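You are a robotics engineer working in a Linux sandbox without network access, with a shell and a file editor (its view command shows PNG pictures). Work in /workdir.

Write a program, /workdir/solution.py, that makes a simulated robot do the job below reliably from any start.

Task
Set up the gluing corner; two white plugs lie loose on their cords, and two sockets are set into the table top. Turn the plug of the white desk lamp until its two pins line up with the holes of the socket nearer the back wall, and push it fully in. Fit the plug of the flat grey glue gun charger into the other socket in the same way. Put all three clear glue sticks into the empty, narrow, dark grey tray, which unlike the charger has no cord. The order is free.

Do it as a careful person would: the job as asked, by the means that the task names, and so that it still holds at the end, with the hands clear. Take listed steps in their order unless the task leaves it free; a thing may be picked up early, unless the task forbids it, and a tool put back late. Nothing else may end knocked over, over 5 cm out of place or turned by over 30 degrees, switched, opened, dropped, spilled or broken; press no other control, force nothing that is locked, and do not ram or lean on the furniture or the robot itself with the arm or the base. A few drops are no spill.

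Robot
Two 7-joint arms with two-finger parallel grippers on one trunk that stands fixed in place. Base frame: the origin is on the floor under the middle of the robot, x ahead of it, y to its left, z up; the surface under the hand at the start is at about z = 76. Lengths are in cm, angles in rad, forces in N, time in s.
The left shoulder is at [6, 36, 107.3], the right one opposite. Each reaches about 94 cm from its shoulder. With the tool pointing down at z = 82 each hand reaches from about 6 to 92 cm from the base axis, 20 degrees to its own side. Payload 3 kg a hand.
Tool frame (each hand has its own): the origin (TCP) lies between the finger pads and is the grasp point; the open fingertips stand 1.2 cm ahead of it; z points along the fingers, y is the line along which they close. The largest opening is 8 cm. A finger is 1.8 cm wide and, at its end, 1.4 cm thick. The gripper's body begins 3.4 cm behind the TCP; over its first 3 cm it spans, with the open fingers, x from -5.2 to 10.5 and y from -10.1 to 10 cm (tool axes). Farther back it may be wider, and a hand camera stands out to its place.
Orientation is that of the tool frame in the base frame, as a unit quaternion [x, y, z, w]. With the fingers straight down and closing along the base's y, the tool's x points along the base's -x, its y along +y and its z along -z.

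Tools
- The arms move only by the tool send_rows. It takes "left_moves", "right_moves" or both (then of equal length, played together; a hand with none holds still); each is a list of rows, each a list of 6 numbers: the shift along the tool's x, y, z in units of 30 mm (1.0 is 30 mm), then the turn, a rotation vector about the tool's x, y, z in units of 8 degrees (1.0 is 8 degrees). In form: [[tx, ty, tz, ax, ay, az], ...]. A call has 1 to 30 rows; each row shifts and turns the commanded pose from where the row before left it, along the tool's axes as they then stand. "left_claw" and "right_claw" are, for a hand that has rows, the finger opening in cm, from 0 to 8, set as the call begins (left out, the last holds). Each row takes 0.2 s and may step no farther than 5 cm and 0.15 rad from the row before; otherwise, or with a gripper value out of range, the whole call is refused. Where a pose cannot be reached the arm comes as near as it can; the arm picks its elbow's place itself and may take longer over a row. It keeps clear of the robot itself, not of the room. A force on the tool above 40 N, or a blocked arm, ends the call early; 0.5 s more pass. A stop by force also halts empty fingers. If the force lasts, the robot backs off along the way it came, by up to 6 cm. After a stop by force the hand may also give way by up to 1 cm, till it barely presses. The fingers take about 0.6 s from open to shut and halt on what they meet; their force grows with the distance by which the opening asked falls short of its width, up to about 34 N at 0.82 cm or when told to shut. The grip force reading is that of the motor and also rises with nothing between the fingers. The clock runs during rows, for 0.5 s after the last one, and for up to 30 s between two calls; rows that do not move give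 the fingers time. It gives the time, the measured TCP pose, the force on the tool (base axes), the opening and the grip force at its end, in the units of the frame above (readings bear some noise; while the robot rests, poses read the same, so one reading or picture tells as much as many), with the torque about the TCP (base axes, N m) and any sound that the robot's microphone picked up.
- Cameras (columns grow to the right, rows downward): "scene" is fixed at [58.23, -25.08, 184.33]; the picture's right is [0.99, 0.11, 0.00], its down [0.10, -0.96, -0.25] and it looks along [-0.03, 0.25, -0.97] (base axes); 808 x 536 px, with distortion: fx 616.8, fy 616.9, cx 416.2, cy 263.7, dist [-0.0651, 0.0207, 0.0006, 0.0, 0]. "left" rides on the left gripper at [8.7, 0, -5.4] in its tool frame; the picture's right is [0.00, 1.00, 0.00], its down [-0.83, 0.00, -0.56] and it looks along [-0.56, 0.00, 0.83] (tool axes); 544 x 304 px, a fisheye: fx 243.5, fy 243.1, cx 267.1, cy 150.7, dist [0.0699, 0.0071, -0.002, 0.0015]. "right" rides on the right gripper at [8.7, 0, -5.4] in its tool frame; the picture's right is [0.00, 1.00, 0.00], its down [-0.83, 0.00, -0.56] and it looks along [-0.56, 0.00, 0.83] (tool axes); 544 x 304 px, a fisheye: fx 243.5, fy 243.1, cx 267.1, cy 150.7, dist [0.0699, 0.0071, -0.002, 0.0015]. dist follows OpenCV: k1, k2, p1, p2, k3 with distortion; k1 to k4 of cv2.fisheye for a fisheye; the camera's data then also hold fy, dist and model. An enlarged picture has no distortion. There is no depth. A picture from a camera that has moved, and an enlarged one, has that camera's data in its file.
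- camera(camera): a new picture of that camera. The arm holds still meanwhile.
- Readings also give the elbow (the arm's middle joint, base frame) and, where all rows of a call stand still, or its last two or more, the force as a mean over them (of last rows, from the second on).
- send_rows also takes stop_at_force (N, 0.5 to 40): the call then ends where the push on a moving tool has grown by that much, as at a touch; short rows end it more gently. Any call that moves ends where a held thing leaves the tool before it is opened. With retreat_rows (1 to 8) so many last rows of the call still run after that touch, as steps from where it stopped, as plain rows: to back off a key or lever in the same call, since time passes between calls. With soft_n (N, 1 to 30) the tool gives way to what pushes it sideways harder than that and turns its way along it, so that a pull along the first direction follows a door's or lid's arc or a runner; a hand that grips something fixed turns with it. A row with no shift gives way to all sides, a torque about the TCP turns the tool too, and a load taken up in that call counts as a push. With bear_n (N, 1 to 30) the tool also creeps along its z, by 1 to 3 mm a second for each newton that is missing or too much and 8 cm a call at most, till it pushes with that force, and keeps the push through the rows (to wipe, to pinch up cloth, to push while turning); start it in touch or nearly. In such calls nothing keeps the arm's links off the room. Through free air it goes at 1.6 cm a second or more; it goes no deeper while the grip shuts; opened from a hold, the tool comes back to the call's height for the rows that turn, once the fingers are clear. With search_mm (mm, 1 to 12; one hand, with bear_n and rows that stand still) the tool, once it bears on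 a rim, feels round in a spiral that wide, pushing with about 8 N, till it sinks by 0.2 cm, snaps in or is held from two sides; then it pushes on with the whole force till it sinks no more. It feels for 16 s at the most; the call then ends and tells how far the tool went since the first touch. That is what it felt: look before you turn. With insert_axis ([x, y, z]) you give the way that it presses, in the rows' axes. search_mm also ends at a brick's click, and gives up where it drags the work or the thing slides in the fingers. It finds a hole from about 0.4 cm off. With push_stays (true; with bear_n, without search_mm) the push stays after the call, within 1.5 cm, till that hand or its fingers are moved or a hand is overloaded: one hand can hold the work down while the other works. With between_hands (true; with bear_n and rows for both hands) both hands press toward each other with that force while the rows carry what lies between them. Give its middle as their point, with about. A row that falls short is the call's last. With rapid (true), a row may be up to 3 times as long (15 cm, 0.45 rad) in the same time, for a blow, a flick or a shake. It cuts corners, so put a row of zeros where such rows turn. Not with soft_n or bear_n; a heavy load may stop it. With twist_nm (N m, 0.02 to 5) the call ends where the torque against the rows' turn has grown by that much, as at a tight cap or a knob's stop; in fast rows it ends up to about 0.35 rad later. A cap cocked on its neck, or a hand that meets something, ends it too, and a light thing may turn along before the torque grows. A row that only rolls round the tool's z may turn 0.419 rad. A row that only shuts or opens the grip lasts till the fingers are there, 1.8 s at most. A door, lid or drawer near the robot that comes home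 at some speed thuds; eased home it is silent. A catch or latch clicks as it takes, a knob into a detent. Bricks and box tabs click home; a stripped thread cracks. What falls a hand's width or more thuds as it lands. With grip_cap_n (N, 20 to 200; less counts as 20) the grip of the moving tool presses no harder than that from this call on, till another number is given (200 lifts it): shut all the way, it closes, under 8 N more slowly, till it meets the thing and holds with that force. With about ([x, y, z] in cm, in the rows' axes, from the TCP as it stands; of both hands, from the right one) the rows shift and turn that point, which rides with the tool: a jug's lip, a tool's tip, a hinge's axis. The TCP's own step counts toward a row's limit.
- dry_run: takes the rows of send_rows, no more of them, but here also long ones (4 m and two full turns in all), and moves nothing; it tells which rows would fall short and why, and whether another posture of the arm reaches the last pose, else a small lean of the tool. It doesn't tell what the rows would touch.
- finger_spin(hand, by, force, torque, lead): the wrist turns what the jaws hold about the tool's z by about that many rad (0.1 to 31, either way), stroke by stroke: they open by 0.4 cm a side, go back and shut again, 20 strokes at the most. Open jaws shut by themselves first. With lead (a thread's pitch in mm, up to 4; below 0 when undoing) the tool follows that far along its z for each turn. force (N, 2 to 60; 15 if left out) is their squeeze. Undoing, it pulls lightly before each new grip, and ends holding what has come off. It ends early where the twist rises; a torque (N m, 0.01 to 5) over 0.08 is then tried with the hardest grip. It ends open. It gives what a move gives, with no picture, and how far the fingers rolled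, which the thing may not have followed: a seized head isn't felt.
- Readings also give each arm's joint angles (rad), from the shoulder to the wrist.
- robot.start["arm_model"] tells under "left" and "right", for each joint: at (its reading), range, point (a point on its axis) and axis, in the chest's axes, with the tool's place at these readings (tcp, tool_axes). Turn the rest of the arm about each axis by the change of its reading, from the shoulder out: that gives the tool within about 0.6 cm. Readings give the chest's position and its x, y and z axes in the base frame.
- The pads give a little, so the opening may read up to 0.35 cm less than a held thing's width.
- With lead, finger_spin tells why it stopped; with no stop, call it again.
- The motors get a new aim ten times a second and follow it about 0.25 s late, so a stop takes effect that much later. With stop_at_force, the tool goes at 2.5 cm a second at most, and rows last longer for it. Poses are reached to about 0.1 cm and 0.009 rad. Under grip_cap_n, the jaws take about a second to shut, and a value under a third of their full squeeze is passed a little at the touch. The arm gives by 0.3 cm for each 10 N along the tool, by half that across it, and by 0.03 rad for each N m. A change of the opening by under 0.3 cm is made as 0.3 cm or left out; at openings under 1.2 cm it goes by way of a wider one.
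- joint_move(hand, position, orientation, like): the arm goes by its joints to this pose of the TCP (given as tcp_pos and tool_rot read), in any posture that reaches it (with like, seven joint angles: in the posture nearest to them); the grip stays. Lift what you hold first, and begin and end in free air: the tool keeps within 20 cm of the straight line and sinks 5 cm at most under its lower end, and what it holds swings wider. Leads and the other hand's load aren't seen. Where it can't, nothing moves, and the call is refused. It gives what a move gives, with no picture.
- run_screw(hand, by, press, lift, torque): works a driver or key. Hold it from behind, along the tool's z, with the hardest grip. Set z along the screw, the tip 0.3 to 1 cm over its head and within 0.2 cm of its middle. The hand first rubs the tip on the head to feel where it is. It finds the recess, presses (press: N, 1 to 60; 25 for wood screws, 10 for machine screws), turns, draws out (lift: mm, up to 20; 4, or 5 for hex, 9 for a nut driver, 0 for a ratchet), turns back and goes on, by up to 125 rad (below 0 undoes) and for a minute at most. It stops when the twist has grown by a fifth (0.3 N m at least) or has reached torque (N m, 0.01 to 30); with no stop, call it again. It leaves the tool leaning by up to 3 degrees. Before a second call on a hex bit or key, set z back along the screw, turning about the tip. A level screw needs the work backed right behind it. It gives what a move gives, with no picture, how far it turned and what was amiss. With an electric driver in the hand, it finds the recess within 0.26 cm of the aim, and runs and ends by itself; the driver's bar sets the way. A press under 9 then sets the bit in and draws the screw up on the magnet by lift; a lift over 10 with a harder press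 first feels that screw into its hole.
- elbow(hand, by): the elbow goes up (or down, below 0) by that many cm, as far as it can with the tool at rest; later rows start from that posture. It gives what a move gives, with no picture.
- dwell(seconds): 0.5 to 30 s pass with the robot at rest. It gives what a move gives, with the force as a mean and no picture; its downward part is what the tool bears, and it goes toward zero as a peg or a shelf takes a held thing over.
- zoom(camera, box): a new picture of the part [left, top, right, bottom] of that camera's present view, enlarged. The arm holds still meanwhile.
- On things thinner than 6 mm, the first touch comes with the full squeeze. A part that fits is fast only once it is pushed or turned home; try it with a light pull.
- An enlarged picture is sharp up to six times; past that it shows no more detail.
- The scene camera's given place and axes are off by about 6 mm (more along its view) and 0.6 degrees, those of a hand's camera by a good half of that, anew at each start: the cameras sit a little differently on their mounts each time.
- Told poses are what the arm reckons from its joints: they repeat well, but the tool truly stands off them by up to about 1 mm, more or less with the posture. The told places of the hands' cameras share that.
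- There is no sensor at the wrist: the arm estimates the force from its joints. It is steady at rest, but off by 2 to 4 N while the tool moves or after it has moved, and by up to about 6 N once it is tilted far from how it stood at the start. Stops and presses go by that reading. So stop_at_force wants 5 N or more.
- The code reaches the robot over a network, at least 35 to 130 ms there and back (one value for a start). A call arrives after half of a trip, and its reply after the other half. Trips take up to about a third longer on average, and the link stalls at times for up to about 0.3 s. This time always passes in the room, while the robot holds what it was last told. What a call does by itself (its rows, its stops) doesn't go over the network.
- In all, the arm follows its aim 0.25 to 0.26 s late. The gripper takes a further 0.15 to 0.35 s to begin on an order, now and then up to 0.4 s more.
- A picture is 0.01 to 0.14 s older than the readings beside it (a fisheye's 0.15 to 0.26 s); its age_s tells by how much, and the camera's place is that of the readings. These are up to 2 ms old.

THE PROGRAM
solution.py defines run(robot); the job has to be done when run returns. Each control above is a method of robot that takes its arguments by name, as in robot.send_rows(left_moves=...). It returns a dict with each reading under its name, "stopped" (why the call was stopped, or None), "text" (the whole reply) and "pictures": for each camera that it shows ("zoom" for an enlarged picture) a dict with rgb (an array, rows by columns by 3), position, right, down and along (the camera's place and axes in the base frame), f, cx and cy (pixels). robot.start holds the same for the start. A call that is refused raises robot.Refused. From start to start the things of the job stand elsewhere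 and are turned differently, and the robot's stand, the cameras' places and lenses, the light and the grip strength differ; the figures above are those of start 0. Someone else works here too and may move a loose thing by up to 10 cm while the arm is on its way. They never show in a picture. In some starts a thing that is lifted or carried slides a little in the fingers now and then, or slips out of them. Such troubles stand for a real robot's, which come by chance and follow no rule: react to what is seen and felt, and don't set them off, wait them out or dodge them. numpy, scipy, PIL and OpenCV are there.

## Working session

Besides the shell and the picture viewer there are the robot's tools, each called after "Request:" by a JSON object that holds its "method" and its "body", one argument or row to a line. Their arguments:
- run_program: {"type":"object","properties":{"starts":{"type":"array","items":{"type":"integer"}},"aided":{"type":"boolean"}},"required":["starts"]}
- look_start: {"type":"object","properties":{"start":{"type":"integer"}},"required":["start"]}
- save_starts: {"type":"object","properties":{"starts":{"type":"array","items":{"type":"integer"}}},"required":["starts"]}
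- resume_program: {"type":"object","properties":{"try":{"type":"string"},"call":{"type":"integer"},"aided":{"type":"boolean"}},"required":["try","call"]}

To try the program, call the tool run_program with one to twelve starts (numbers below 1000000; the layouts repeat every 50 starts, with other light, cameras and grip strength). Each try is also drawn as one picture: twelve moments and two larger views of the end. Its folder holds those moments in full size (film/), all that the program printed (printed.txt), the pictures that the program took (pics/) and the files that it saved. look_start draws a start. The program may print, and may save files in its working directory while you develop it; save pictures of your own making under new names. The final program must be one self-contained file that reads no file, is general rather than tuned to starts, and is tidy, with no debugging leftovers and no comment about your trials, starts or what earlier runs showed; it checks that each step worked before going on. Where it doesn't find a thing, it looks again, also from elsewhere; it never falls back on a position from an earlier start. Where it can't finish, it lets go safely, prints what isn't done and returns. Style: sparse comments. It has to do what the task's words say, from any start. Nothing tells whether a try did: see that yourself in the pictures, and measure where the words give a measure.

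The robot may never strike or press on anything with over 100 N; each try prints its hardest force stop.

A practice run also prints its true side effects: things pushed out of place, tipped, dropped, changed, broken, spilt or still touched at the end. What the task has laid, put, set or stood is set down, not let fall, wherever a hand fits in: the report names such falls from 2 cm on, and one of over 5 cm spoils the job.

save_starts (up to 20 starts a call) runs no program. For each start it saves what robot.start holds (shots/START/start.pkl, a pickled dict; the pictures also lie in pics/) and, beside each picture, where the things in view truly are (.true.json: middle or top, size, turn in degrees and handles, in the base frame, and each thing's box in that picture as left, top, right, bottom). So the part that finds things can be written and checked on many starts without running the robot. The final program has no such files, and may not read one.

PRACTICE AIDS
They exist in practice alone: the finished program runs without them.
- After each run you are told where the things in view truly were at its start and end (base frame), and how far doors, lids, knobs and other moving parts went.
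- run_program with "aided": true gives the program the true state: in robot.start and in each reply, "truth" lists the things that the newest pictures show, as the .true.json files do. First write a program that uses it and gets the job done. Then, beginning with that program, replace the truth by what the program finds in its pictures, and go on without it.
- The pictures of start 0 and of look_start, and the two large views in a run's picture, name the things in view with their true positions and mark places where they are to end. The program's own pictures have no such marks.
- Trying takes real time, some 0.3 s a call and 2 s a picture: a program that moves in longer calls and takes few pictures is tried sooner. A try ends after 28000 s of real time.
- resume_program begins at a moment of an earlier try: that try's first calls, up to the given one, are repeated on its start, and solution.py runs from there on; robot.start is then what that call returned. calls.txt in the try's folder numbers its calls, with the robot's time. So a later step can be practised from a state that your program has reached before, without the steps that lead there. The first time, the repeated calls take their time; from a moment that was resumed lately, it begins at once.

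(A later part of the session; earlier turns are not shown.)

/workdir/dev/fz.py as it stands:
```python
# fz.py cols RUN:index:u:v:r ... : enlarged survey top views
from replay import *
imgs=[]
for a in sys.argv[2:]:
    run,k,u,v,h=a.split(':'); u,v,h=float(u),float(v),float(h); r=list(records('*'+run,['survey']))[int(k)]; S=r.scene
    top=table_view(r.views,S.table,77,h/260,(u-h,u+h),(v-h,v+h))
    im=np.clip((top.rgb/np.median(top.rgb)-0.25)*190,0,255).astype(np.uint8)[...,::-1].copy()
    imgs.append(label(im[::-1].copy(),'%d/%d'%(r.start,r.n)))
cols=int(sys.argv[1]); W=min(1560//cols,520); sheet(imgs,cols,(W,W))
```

View /workdir/dev/a.png

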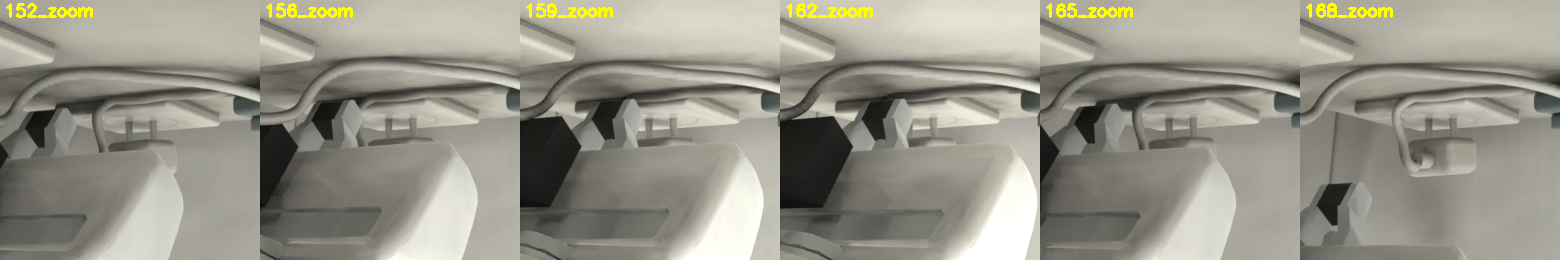

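```bash
cd /workdir/dev; python3 fz.py 6 066_start620:-2:-4:6:10 066_start620:-1:-2:5:9 066_start605:3:-4:6:10 066_start605:4:-2:5:9 066_start605:6:-2:5:9 063_start616:-1:-2:5:9
```

```text
(no output)
```

View /workdir/dev/a.png

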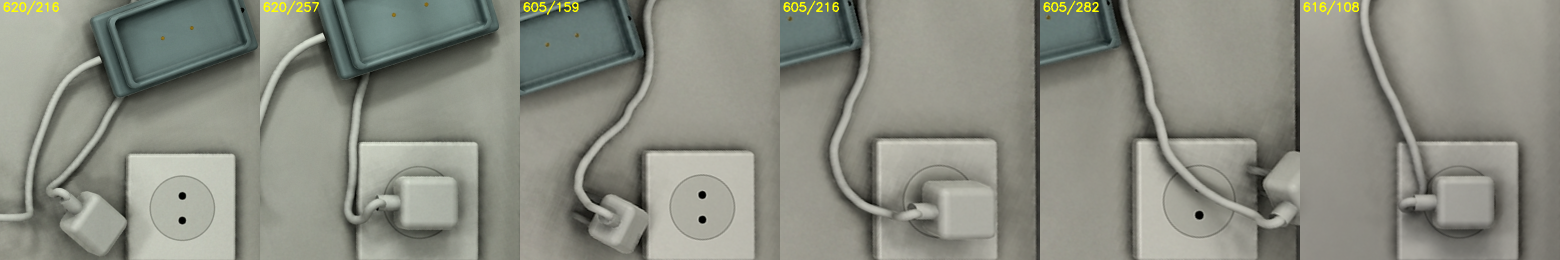

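```bash
cd /workdir && wc -l src/*.py && cat src/j_job.py
```

```text
    89 src/a_geom.py
    97 src/b_kin.py
   118 src/c_cam.py
   170 src/d_fit.py
   422 src/e_find.py
   144 src/f_cord.py
   214 src/g_robot.py
   315 src/h_plan.py
   383 src/i_scene.py
   749 src/j_job.py
  2701 total
# ---------------------------------------------------------------- the job

AT_EDGE = np.array([-5.0, 0, -0.55])
LOOKOUTS = [(-62, 8), (-62, 40), (-38, 40), (-38, 8), (-14, 10)]
STICK_COUNT = 3
EASY_REACH = 79.0


def difference(a, b):
    return norm(a.centre - b.centre), norm(rotvec(a.frame.T @ b.frame))


def roll_of(plug):
    """How far a plug is rolled about its cord."""
    return np.arctan2(-plug.frame[2, 0], plug.frame[2, 2])


def righted(plug, most=None):
    """The plug rolled back toward upright, by default only if its roll is too small to be measured."""
    roll = roll_of(plug)
    most = max(0.3 - abs(roll), 0) if most is None else most
    return Pose(plug.centre, plug.frame @ rot([0, -np.clip(roll, -most, most), 0]), plug.score)


class Load:
    """A thing in a hand: its pose in the tool frame, and where it was picked up."""

    def __init__(self, plan, held, blocks):
        self.arm, self.handling, self.held, self.blocks = plan.arm, plan.handling, held, blocks
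        self.origin, self.left_at, self.wrist = self.pose, None, self.arm.joints[6]

    @property
    def pose(self):
        return self.arm.pose.carrying(self.held)

    def tool_at(self, pose):
        return pose.carrying(self.held.inverse())

    def mishap(self):
        slipped = "left the tool" in str(self.arm.rig.state["stopped"])
        return Slip("the thing slipped out") if slipped else Setback("the thing was held back")

    def lift(self):
        if not self.arm.go(self.arm.pose.centre + 2.5 * UP, pace=0.3, stop_at_force=30):
            raise self.mishap()

    def route(self, goals):
        goal, path = plan_carry(self.arm, self.blocks, self.handling, self.held.inverse(), goals)
        if not goal:
            raise Setback("the thing cannot be carried there in this grasp")
        return goal, path

    def carry(self, path, height, shift=(0, 0, 0)):
        """Follows a planned path, but ends above its goal, and shifted if there is room for that."""
        arm, paths = self.arm, np.array([path, path])
        paths[:, -1, :3] += height * UP + np.outer([1, 0], shift)
        paths[:, -2, :2], paths[:, -2, 2] = paths[:, -1, :2], paths[:, -2:, 2].max(1)
        (cost,), _ = play(arm.chain, arm.joints[None], paths[:1], self.blocks, arm.gap)
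        if not arm.follow(paths[int(cost >= BLOCKED)], pace=0.6):
            raise self.mishap()


class Job:
    def __init__(self, robot):
        self.rig = Rig(robot)
        self.scene = self.load = None
        self.stowed, self.failures, self.fetches = 0, collections.Counter(), collections.Counter()
        self.handlings = {name: copy.deepcopy(PLUG) for name in PLUGS}

    # -- getting about

    def travel(self, arm, target, claw=None, without=()):
        gap = arm.gap if claw is None else claw
        costs, _, paths = plan_travel(arm, self.scene.blocks(*without), waypoint(target.centre, target.frame)[None], gap)
        note("travel", arm.name, target.centre, costs[0])  # dbg
        if costs[0] >= BLOCKED:
            raise Setback("there is no clear way for the arm")
        if not arm.follow(paths[0], claw):
            raise Setback("the arm met something on its way")

    def park(self, arm, again=True):
        """Takes an arm to a place where it hides little from the overhead camera."""
        spots = [(40, 48, 106), (30, 56, 106), (42, 34, 108), (24, 62, 104), (48, 58, 108), (32, 40, 108)]
        targets = np.array([(x, arm.side * y, z, 0, 0, np.pi + arm.side * 0.26) for x, y, z in spots])
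        costs, joints, paths = plan_travel(arm, self.scene.blocks(), targets, arm.gap)
        centres, radii = arm.chain.links(joints)
        centres = np.concatenate([centres, targets[:, None, :3] + 6 * UP], 1)
        eye = self.rig.overhead.wide.position
        rays = unit(self.scene.area() - eye)
        offside = norm(np.cross((centres - eye)[:, :, None], rays))
        hidden = (offside < np.r_[radii + 1, 11][:, None]).any(1).mean(1)
        best = (costs + 60 * hidden + 0.1 * np.arange(len(spots))).argmin()
        if costs[best] > 5 or hidden[best] > 0.02: note("park", arm.name, best, costs, hidden)  # dbg
        if norm(targets[best, :3] - arm.pose.centre) > 1.5 and (costs[best] >= BLOCKED or not arm.follow(paths[best])):
            if again:
                self.unwind(arm)
                self.park(arm, False)

    def unwind(self, arm):
        """Takes an arm back to its first posture: the hand by the freest way, and then the joints."""
        targets = np.array([[*arm.first["position"][:2], 104, *share * arm.point[3:5], arm.point[5] + turn]
                            for share in (0, 0.5, 1) for turn in (0, -1, 1, -2, 2)])
        costs, _, paths = plan_travel(arm, self.scene.blocks(), targets, 8.0)
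        note("unwind", costs)  # dbg
        if not arm.follow(paths[costs.argmin()], 8.0, 0.5) and self.rig.state["stopped"]:
            raise Setback("the arm is caught on something")
        self.rig.call("joint_move", hand=arm.name, **arm.first)

    def settle(self, arm, target):
        for _ in range(2):
            if norm(arm.pose.centre - target.centre) > 0.08 or difference(arm.pose, target)[1] > 0.015:
                arm.go(target.centre, target.frame, pace=0.5)

    # -- looking

    def find_table(self):
        camera = self.rig.overhead
        for attempt in range(3):
            for guess in table_candidates([camera.picture()])[:1 + attempt]:
                view = camera.zoom(guess.world([-SOCKET_SPACING / 2, 0, 0]), 17)
                far, near = (fit_socket(view, socket, 1.2) for socket in Scene(guess).sockets.values())
                note("table", guess.score, far.score, near.score)  # dbg
                if min(far.score, near.score) > 0.25 and far.score + near.score > 0.85:
                    self.scene = Scene(Pose(far.centre, yawed(bearing(far.centre - near.centre))))
                    return
            for arm in self.rig.arms:
                arm.go([38 - 4 * attempt, arm.side * (46 + 8 * attempt), 108])
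        raise Setback("the sockets cannot be seen")

    def measure_sockets(self):
        """Places the sockets by the hand camera, and corrects the overhead camera by them."""
        arm, scene = self.rig.arms[0], self.scene
        middle = scene.table.world([-SOCKET_SPACING / 2, 0, 0])
        out = bearing(middle - arm.chain.shoulder)
        self.travel(arm, Pose(middle - 9 * heading(out) + 18 * UP, tool_frame(out + np.pi, -0.35)), 6.0)
        arm.camera.calibrate()
        found = [fit_socket(arm.camera.zoom(socket.centre, 8), socket, 3.0) for socket in scene.sockets.values()]
        note("sockets", [s.score for s in found])  # dbg
        check("socket", found[0].centre), check("socket", found[1].centre)  # dbg
        if min(socket.score for socket in found) < 0.3:
            return
        camera = self.rig.overhead
        seen = camera.present().project([socket.centre for socket in scene.sockets.values()])
        foot = np.r_[arm.camera.present().position[:2], PLATE_Z]
        real = np.array([socket.centre - foot for socket in found])
        real = foot + real * SOCKET_SPACING / norm(real[0] - real[1])
        check("socket", real[0]), check("socket", real[1])  # dbg
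        scale = np.array([0.6, 0.6, 1.0, 0.01, 0.01, 0.01])

        def misfit(x):
            view = camera.wide.corrected(*np.split(x * scale, 2))
            return np.r_[(view.project(real) - seen).ravel() * view.pixel(middle) / 0.1, x]

        camera.shift, camera.turn = np.split(optimize.least_squares(misfit, np.zeros(6)).x * scale, 2)
        frame = yawed(bearing(real[0] - real[1]))
        scene.place(Pose(real.mean(0) + frame[:, 0] * SOCKET_SPACING / 2, frame))
        scene.read_lamp([arm.camera.picture()])

    def survey(self):
        for arm in self.rig.arms:
            self.park(arm)
        camera = self.rig.overhead
        views = Survey(camera, camera.tiles(self.scene.area(), 0.08))
        self.scene.read_lamp(views)
        self.scene.read_light(views[0])
        self.scene.read_boxes(views)
        self.scene.read_plugs(views)
        for name, plug in self.scene.plugs.items(): check(name + " plug", plug.world([0, 0, -0.95]), plug.frame)  # dbg
        self.scene.read_sticks(views, 0.8 * (self.stowed >= STICK_COUNT))
        dump("survey", views=list(views), scene=self.scene)  # dbg
        return views

    def missing(self):
        """The readers for what is still needed but has not been seen."""
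        scene = self.scene
        if len(scene.plugs) < len(PLUGS):
            yield scene.read_plugs
        if self.stowed < STICK_COUNT and not scene.tray:
            yield scene.read_boxes
        if self.stowed < STICK_COUNT and not scene.sticks:
            yield functools.partial(scene.read_sticks, least=0)

    def search(self, lookout):
        """Looks for what is missing with the nearer hand's camera, above the fingers in its picture."""
        spot, area = self.scene.table.world([*lookout, 0]), self.scene.area()
        arm, other = sorted(self.rig.arms, key=lambda arm: norm(spot - arm.chain.shoulder))
        out = bearing(spot - arm.chain.shoulder)
        self.park(other)
        self.travel(arm, Pose(spot - 6 * heading(out) + 26 * UP, tool_frame(out + np.pi)), 6.0)
        arm.camera.calibrate()
        views = Survey(arm.camera, arm.camera.tiles(area[norm(area - spot) < 18], 0.08))
        views[0].size = views[0].size * [1, 0.7]
        for read in self.missing():
            read(views)
        note("searched", lookout, list(self.missing()) == [])  # dbg
        dump("search", views=list(views), scene=self.scene)  # dbg

    def look_at_plug(self, arm, plug):
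        arm.camera.calibrate()
        view = arm.camera.zoom(plug.centre, 6)
        dump("plug", view=view, plug=plug, scene=self.scene)  # dbg
        found = fit_plug(view, plug.centre, 1.6, self.scene, plug.yaw)
        note("plug seen", found.centre - plug.centre, found.score, np.degrees(found.tilt))  # dbg
        check("plug", found.world([0, 0, -0.95]), found.frame)  # dbg
        if found.score < 0.28:
            self.scene.mirages.append(plug.centre)
            raise Setback("the plug is not where it was")
        return righted(found)

    def inspect(self, plug):
        """Looks at a plug from the side."""
        arm = self.rig.arms[0]
        out = (plug.centre - arm.chain.shoulder) * [1, 1, 0]
        back = unit(out) * max(norm(out) - EASY_REACH + 6, 6)
        self.travel(arm, Pose(plug.centre - back + 12 * UP, tool_frame(bearing(-out), -0.2)), 6.0)
        return self.look_at_plug(arm, plug)

    def look_at_held_plug(self, felt=None):
        arm, held = self.load.arm, self.load.held
        note("gap", arm.gap)  # dbg
        if not -0.5 < arm.gap - 2 * PLUG_HALF[np.abs(held.frame[1]).argmax()] < 0.3:
            raise Setback("the plug is not squarely in the fingers")
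        view = arm.camera.zoom(self.load.pose.centre, 3.8)
        floor = float(self.scene.floor(self.load.pose.centre)) + 0.1
        dump("held", view=view, tool=arm.pose, held=held, floor=floor, gap=arm.gap, felt=felt)  # dbg
        self.load.held = fit_held_plug(view, arm.pose, held, floor, felt)
        note("held", self.load.held.centre, "was", held.centre, np.degrees(rotvec(self.load.held.frame @ held.frame.T)), self.load.held.score)  # dbg
        check("plug", self.load.pose.world([0, 0, -0.95]), self.load.pose.frame)  # dbg

    def look_at_stick(self, arm, stick):
        arm.camera.calibrate()
        views = Survey(None, [arm.camera.zoom(stick.centre, 10)])
        dump("stick", view=views[0], stick=stick, scene=self.scene)  # dbg
        top = TopView(views, stick.centre, 0.0, (-11, 11), (-11, 11), 0.1)
        found = [other for other in self.scene.sticks_in(top, views, 3, [stick]) if segment_gap(other, stick) < 2]
        if not found:
            self.scene.mirages.append(stick.centre)
            raise Setback("the glue stick is not where it was")
        along = found[0].local(stick.centre)[0]
        if 0.7 < abs(along) < 2:
            found[0].centre = found[0].world([along / 2, 0, 0])
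        check("stick", found[0].centre, found[0].frame)  # dbg
        return found[0]

    # -- handling

    def take(self, thing, choose, look, without=()):
        """Goes over a thing, looks at it again and grasps it; returns the plan, if there is one."""
        for looks in range(3):
            plan = choose(thing)
            if plan is None:
                return None
            arm, tool = plan.arm, thing.carrying(plan.grasp)
            tool.frame = yawed(plan.skew) @ tool.frame
            note("plan", arm.name, plan.cost, "grasp", plan.grasp.centre, np.degrees(np.arcsin(plan.grasp.frame[2, 0])), "skew", np.degrees(plan.skew), "goal", self.scene.table.local(plan.goal.centre), "turn", np.degrees(plan.goal.turn))  # dbg
            shift, turn = difference(arm.pose, tool.raised(HOVER))
            if looks and shift < 3 and turn < 0.5:
                break
            for other in self.rig.arms:
                if other is not arm and other.pose.centre[2] < TABLE_Z + 27:
                    self.park(other)
            self.travel(arm, tool.raised(HOVER), max(plan.handling.opening, 5.8), without)
            if looks < 2:
                thing = look(arm, thing)
        arm.go(tool.centre + 3 * UP, tool.frame, plan.handling.opening, pace=0.5)
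        reached = arm.go(tool.centre, tool.frame, pace=0.4, stop_at_force=12)
        if not reached and arm.pose.centre[2] > tool.centre[2] + 0.5:
            raise Setback("the fingers came down on something")
        arm.grip(0)
        self.load = Load(plan, arm.pose.inverse().carrying(tool.carrying(plan.grasp.inverse())),
                         self.scene.blocks(*without))
        return plan

    def let_go(self):
        load, self.load = self.load, None
        load.left_at = load.pose
        note("let go", load.arm.gap)  # dbg
        load.arm.grip(np.clip(load.arm.gap * 1.25, load.handling.release, 8.0))
        load.arm.withdraw()

    def set_down(self, goals):
        """Leaves the thing in hand on the table, at the best of some places."""
        _, path = self.load.route(goals)
        self.load.carry(path, 2.5)
        self.load.arm.go(path[-1, :3], pace=0.3, stop_at_force=10)
        self.let_go()

    def put_back(self, goals=()):
        """Sets down what the hand holds, where it was picked up or at one of these places near there."""
        load, arm = self.load, self.load.arm
        arm.grip(0)
        if arm.gap < 0.25:
            return
        home = min(goals_at(load.pose, load.origin), key=lambda goal: abs(arm.joints[6] - load.wrist - goal.turn))
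        least = min((goal.cost for goal in goals), default=0)
        goals = [Goal(goal, goal.cost - least, goal.turn + home.turn) for goal in goals]
< truncated lines 309-487 >
..., 0.0, DIRECT, goal.ending.low)]
            note("pivot" if goal.facing.any() else "seat", "tilt", np.degrees(goal.tilt), "via", self.scene.table.local(goal.via[:3])[:2], goal.via[2:])  # dbg
            if goal.facing.any():
                self.pivot(socket, goal, path)
            elif self.align(socket, goal, path) and self.insert(name, seat):
                return
            else:
                arm.go(arm.pose.centre + 3 * UP, pace=0.3)
                self.look_at_held_plug()
        raise Setback("the pins do not find the holes")

    def pivot(self, socket, goal, path):
        """Turns the plug in the fingers: the plate's edge holds its pins back while the hand moves over them."""
        load, arm = self.load, self.load.arm
        load.carry(path, 2)
        self.look_at_held_plug()
        grasp, seat = load.held.inverse(), goal.ending.seat
        frames, costs = lean_costs(arm, load.blocks, seat.world([grasp.centre]), goal.facing)
        beyond = rot(0.25 * socket.frame[:, 1])
        shares = np.r_[0, np.linspace(0, 1, 7)][:, None]
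        tools, plugs = (rot(shares * rotvec(beyond @ end @ start.T)) @ start
                        for start, end in ((arm.pose.frame, frames[costs.argmin()]), (load.pose.frame, seat.frame)))
        pins = socket.world(AT_EDGE + np.outer([0, 0.7, 0.85, 0.95, 0.95, 0.95, 0.95, 0.95], [1, 0, 0]))
        path = np.concatenate([[arm.point], waypoint(pins + plugs @ (grasp.centre - PIN_ENDS), tools)])
        path[:, 5] = np.unwrap(path[:, 5])
        arm.follow(path, pace=0.3)
        arm.nudge(np.zeros(3)); note("pivoted", arm.force, arm.pose.centre - path[-1, :3], "lean", np.degrees(np.arcsin(tools[[0, -1], 2, 0])), "rel", np.degrees(rotvec(tools[-1].T @ plugs[-1] @ load.held.frame.T)))  # dbg
        likely = tools[-1].T @ plugs[-1]
        load.held = Pose(-likely @ grasp.centre, likely)
        arm.go(arm.pose.centre - 1.0 * socket.frame[:, 0], pace=0.3)
        arm.go(arm.pose.centre + 3 * UP, pace=0.3)
        self.look_at_held_plug(Pose(socket.world(AT_EDGE - [0.1, 0, 0]), socket.frame))

    def align(self, socket, goal, path):
        """Brings the pins just over the holes, as the hand camera sees both; False if the plug slipped too far."""
        load, arm = self.load, self.load.arm
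        planned = load.tool_at(goal)
        lens = planned.world(arm.camera.place) - goal.centre
        ahead, lift = unit(planned.frame[:, 0] * [1, 1, 0]), 5.0
        shadow = max(dot(lens, ahead) + (2 - dot(lens, ahead)) * (lens[2] + lift + 1.2) / (lens[2] + z) for z in (-1.2, 1.2))
        load.carry(path, lift, -ahead * np.clip(shadow + 2.7, 0, 5))
        if planned.frame[2, 2] > -0.85 and room_for_elbow(arm, load.blocks, planned):
            self.rig.call("elbow", hand=arm.name, by=20)
        view = arm.camera.zoom(socket.centre, 5.5)
        dump("socket", view=view, socket=socket)  # dbg
        found = fit_socket(view, socket, 0.8)
        note("socket seen", found.centre - socket.centre, np.degrees(rotvec(found.frame @ socket.frame.T))[2], found.score)  # dbg
        check("socket", found.centre)  # dbg
        goal.ending.seat.centre = (found if found.score > 0.3 else socket).world(SEATED)
        for last, height in enumerate((0.35, 0.35) if goal.ending.low else (1.5, 0.5)):
            self.look_at_held_plug()
            target = load.tool_at(goal)
            if norm(rotvec(target.frame.T @ planned.frame)) > 0.14:
                return False
            target.frame = rot(rotvec(target.frame @ planned.frame.T) * [0.5, 0.5, 1]) @ planned.frame
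            pins = goal.ending.seat.world(PIN_ENDS) + (PIN_LENGTH + height) * UP
            target.centre = pins - target.frame @ load.held.world(PIN_ENDS)
            if goal.ending.low and not last:
                self.skim(socket, target)
            arm.go(target.centre, target.frame, pace=0.4)
        self.settle(arm, target)
        return True

    def skim(self, socket, target):
        """Brings a plug in low over the plate's edge, which keeps the cord from springing in under it."""
        load, arm = self.load, self.load.arm
        paths = np.tile(near_turn(waypoint(target.centre, target.frame), arm.point), (3, 7, 1))
        for path, back in zip(paths, (-8, -6.8, -5.6)):
            path[1:6, :3] += [[back, -1, 1.5], [back, -1, -0.9], [-5.5, -1, -0.9], [-5, -1, 0], [-3, -1, 0]] @ socket.frame.T
            path[0] = arm.point
        grasp = load.held.inverse()
        spheres = np.repeat(PLUG.load(grasp.centre[None], grasp.frame[None])[:, [0, 2]], 3, 0) * [1, 1, 1, 0.8]
        costs, _ = play(arm.chain, np.tile(arm.joints, (3, 1)), paths, load.blocks, arm.gap, spheres)
        note("skim", costs)  # dbg
        if costs.min() < BLOCKED and not arm.follow(paths[(costs + [0, 1, 2]).argmin()], pace=0.25):
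            raise load.mishap()

    def push(self, arm, rest, limit, line=UP):
        """Pushes down a line up to a force, giving way across it, and eases off again; True if something snapped in."""
        aim, give, side, snapped = arm.pose.centre[2], 1 / 60, np.zeros(3), False
        for _ in range(14):
            push = arm.force - rest
            if push[2] > (22 if snapped else limit):
                break
            before, side = side, push - line * push[2] / line[2]
            give *= 0.4 if dot(side, before) < -16 else 1
            step = np.clip((36 - push[2]) / 30, 0.1, 0.4)
            reply = arm.nudge(np.clip(give * side, -0.2, 0.2) - step * UP)
            aim, snapped = aim - step, snapped or "snap" in reply["text"]
            note("push", arm.pose.centre[2], arm.force - rest, snapped)  # dbg
            if reply["stopped"]:
                return snapped
        arm.nudge((arm.pose.centre[2] - aim) * UP)
        note("eased", arm.pose.centre[2], arm.force - rest)  # dbg
        return snapped

    def insert(self, name, seat):
        """Feels the pins into the holes and pushes the plug home; False if the holes were missed."""
        scene, load, arm = self.scene, self.load, self.load.arm
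        depth = lambda: seat.centre[2] + PIN_LENGTH - load.pose.centre[2]
        arm.nudge(np.zeros(3))
        rest = arm.force
        heard = arm.nudge(-1.6 * UP, stop_at_force=10)["text"]
        note("touch", depth(), arm.force - rest)  # dbg
        if depth() < -0.6:
            raise Setback("something lies on the socket")
        if depth() < 0.45:
            heard += arm.send(np.zeros((2, 6)), bear_n=12, search_mm=5, insert_axis=(-UP @ arm.pose.frame).tolist())["text"]
            note("search", depth(), arm.force - rest)  # dbg
        straight = abs(load.held.inverse().centre[1]) < 0.9
        snapped = self.push(arm, rest, 0 if depth() < 0.35 else 33 if straight else 14) or "snap" in heard
        self.look_at_held_plug()
        reached = depth()
        note("end", reached, arm.force - rest, snapped)  # dbg
        if not snapped and reached < 0.5:
            return False
        self.let_go()
        if (not snapped or reached < PIN_LENGTH - 0.22) and not self.press(arm, name, seat, snapped):
            scene.moved(name, seat)
            self.free_cord(name, seat)
            if not self.press(arm, name, seat, snapped):
                raise Setback("the plug does not go fully in")
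        scene.homes[name] = seat
        return True

    def press(self, arm, name, seat, snapped):
        """Pushes a plug that stands in its holes home with the shut fingertips; True if it got there."""
        top = seat.world(SEATED)
        tool, tip = plan_press(arm, self.scene.blocks(name + " plug"), top)
        if not tool:
            raise Setback("the top of the plug is out of reach")
        note("press lean", np.degrees(tool.tilt) - 180)  # dbg
        self.travel(arm, tool.raised(4), 0.0)
        self.settle(arm, tool.raised(PIN_LENGTH + 0.3))
        arm.nudge(np.zeros(3))
        rest = arm.force
        heard = arm.nudge(-(PIN_LENGTH + 0.3) * UP, stop_at_force=10)["text"]
        note("press touch", arm.pose.world(tip) - top, arm.force - rest)  # dbg
        snapped = self.push(arm, rest, 33, arm.pose.world(tip) - self.scene.sockets[name].centre + 0.5 * UP) or snapped or "snap" in heard
        felt = arm.pose.world(tip)[2] - top[2]
        note("pressed", arm.pose.world(tip) - top, snapped)  # dbg
        arm.go(arm.pose.centre + 2 * UP, pace=0.5)
        arm.go(arm.pose.centre + 5 * UP, claw=PLUG.opening, pace=0.5)
        seen = fit_plugged(arm.camera.zoom(top, 5), self.scene.sockets[name])
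        note("press seen", seen.centre - seat.centre, seen.score); check("plug", seen.world([0, 0, -0.95]), seen.frame)  # dbg
        low, high = sorted([felt, seen.centre[2] - seat.centre[2]])
        return seen.score > 0.25 and (low < 0.25 if snapped else low < 0.12 and high < 0.4)

    # -- glue sticks

    def tray_goals(self, stick):
        tray = self.scene.tray
        local = [0, (-0.7, 0.7, 0)[self.stowed % 3], -0.3 + 0.75 * (self.stowed > 0)]
        return [goal for turn in (0, np.pi) for goal in goals_at(stick, Pose(tray.world(local), tray.frame @ yawed(turn)))]

    def staging_goals(self, blocks, stick):
        """Bare places toward the tray, for a stick that cannot be brought into it in one grasp."""
        scene, goals = self.scene, []
        for far, way, turn in itertools.product((7, 13, 22), np.arange(8) * np.pi / 4, (-0.6, 0, 0.6)):
            pose = Pose(stick.centre + far * heading(way), yawed(turn) @ stick.frame)
            line = pose.world(np.outer([-5, 0, 5], [1, 0, 0]))
            if scene.bare(line).all() and all(scene.vacant(blocks, point, 5.0) for point in line):
                goals.append(Goal(pose, 0.3 * norm(pose.centre - scene.tray.centre), turn))
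        return goals

    def plan_stick(self, stick):
        scene, arms, goals = self.scene, self.rig.arms, self.tray_goals(stick)
        blocks, tray = scene.blocks("tray"), [Block(scene.tray, -TRAY_HALF, TRAY_HALF)]
        for staging in (False, True):
            goals = self.staging_goals(blocks + tray, stick) if staging else goals
            for handling, skews in ((STICK, [0]), (STICK_NARROW, [0]), (STICK_ASKEW, [-20, 20, -40, 40])):
                plan = goals and plan_move(arms, blocks, handling, stick, goals, np.radians(skews), container=tray)
                if plan:
                    return plan
        plan = plan_move(arms, blocks, STICK_NARROW, stick, self.tray_goals(stick))
        scene.mirages += [stick.centre] * (plan is None)
        return plan

    def stow(self, stick):
        scene = self.scene
        plan = self.take(stick, self.plan_stick, self.look_at_stick, ("tray",))
        if not plan:
            raise Setback("no grasp was found")
        arm, load = plan.arm, self.load
        if not 0.25 < arm.gap < 1.0:
            raise Setback("the glue stick is not in the fingers")
        if flat_gap(scene.tray, TRAY_HALF, plan.goal.centre) > 0:
            return self.set_down([plan.goal])
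        load.held.centre[1] = 0
        goal, path = load.route(self.tray_goals(load.pose))
        load.carry(path, 3.5)
        view = arm.camera.zoom(scene.tray.centre, 11)
        dump("tray", view=view, tray=scene.tray, tool=arm.pose, held=load.held, scene=scene)  # dbg
        view.size[1] = min(view.size[1], view.project(arm.pose.world(PALM_EDGE))[1])
        tray = fit_tray(view, scene.tray, (4, 2))
        note("tray", tray.centre - scene.tray.centre, tray.score, arm.gap)  # dbg
        check("tray", tray.centre, tray.frame)  # dbg
        check("stick", load.pose.centre, load.pose.frame)  # dbg
        if tray.score < 0.5 or norm(tray.centre - scene.tray.centre) > 1.5:
            scene.tray = None
            raise Setback("the tray is not where it was")
        target = load.tool_at(tray.carrying(scene.tray.inverse().carrying(goal)))
        scene.tray = tray
        self.settle(arm, target.raised(2.5))
        arm.go(target.centre, target.frame, pace=0.3, stop_at_force=10)
        self.let_go()
        dump("stowed", view=arm.camera.zoom(scene.tray.centre, 9), tray=tray, tool=arm.pose)  # dbg
        self.stowed += 1

    def stow_sticks(self):
        for stick in self.scene.sticks[:max(STICK_COUNT - self.stowed, 1)]:
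            self.stow(stick)
            self.failures["sticks"] = 0

    # -- the whole job

    def hindrance(self, name):
        """How much the other plug, its cord and the charger are in this one's way."""
        scene, plug, socket = self.scene, self.scene.plugs[name], self.scene.sockets[name]
        if scene.seated(OTHER[name]):
            return 0.0
        crowded = scene.cord_gap(OTHER[name], np.array([socket.centre, plug.centre])) < 3.5
        covered = name == "lamp" and scene.charger_gap(np.array([socket.centre, *scene.cords[name]])) < 1
        return crowded @ [0.8, 0.3] + covered + 0.04 * scene.tangled(name) * norm(plug.centre - socket.centre)

    def steps(self):
        """What can be done next, each with its rank and name."""
        scene, steps = self.scene, []
        if scene.sticks and scene.tray and self.stowed < STICK_COUNT + 2:
            steps.append((0.0, "sticks", self.stow_sticks))
        for k, name in enumerate(PLUGS):
            if name in scene.plugs and not scene.seated(name):
                steps.append((0.1 + 0.1 * k + self.hindrance(name), name, functools.partial(self.connect, name)))
        return [(rank + 0.6 * self.failures[name], name, act) for rank, name, act in steps if self.failures[name] < 6]

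    def next_step(self):
        self.survey()
        for lookout in LOOKOUTS:
            if not self.steps() and any(self.missing()):
                with contextlib.suppress(Setback):
                    self.search(lookout)
        return min(self.steps(), default=None)

    def undone(self):
        left = [f"the {name}'s plug is not in its socket" for name in PLUGS
                if not (self.scene and self.scene.seated(name))]
        return left + ["not all glue sticks are in the tray"] * (self.stowed < STICK_COUNT)

    def work(self):
        self.find_table()
        self.measure_sockets()
        for _, name, act in itertools.islice(iter(self.next_step, None), 24):
            note("STEP", name)  # dbg
            try:
                act()
            except Setback as setback:
                print(f"Setback ({name}): {setback}")
                note("SETBACK", setback)  # dbg
                self.failures[name] += setback.weight
                self.recover()
                if 3 <= self.failures[name] < 4:
                    for arm in self.rig.arms:
                        self.unwind(arm)
        dump("final", view=self.rig.overhead.zoom(self.scene.table.world([-20, 10, 0]), 26))  # dbg


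def run(robot):
    job = Job(robot)
    try:
        job.work()
    except Setback as setback:
        print("Giving up:", setback)
        job.recover()
    for line in job.undone():
        print("Not done:", line)
```

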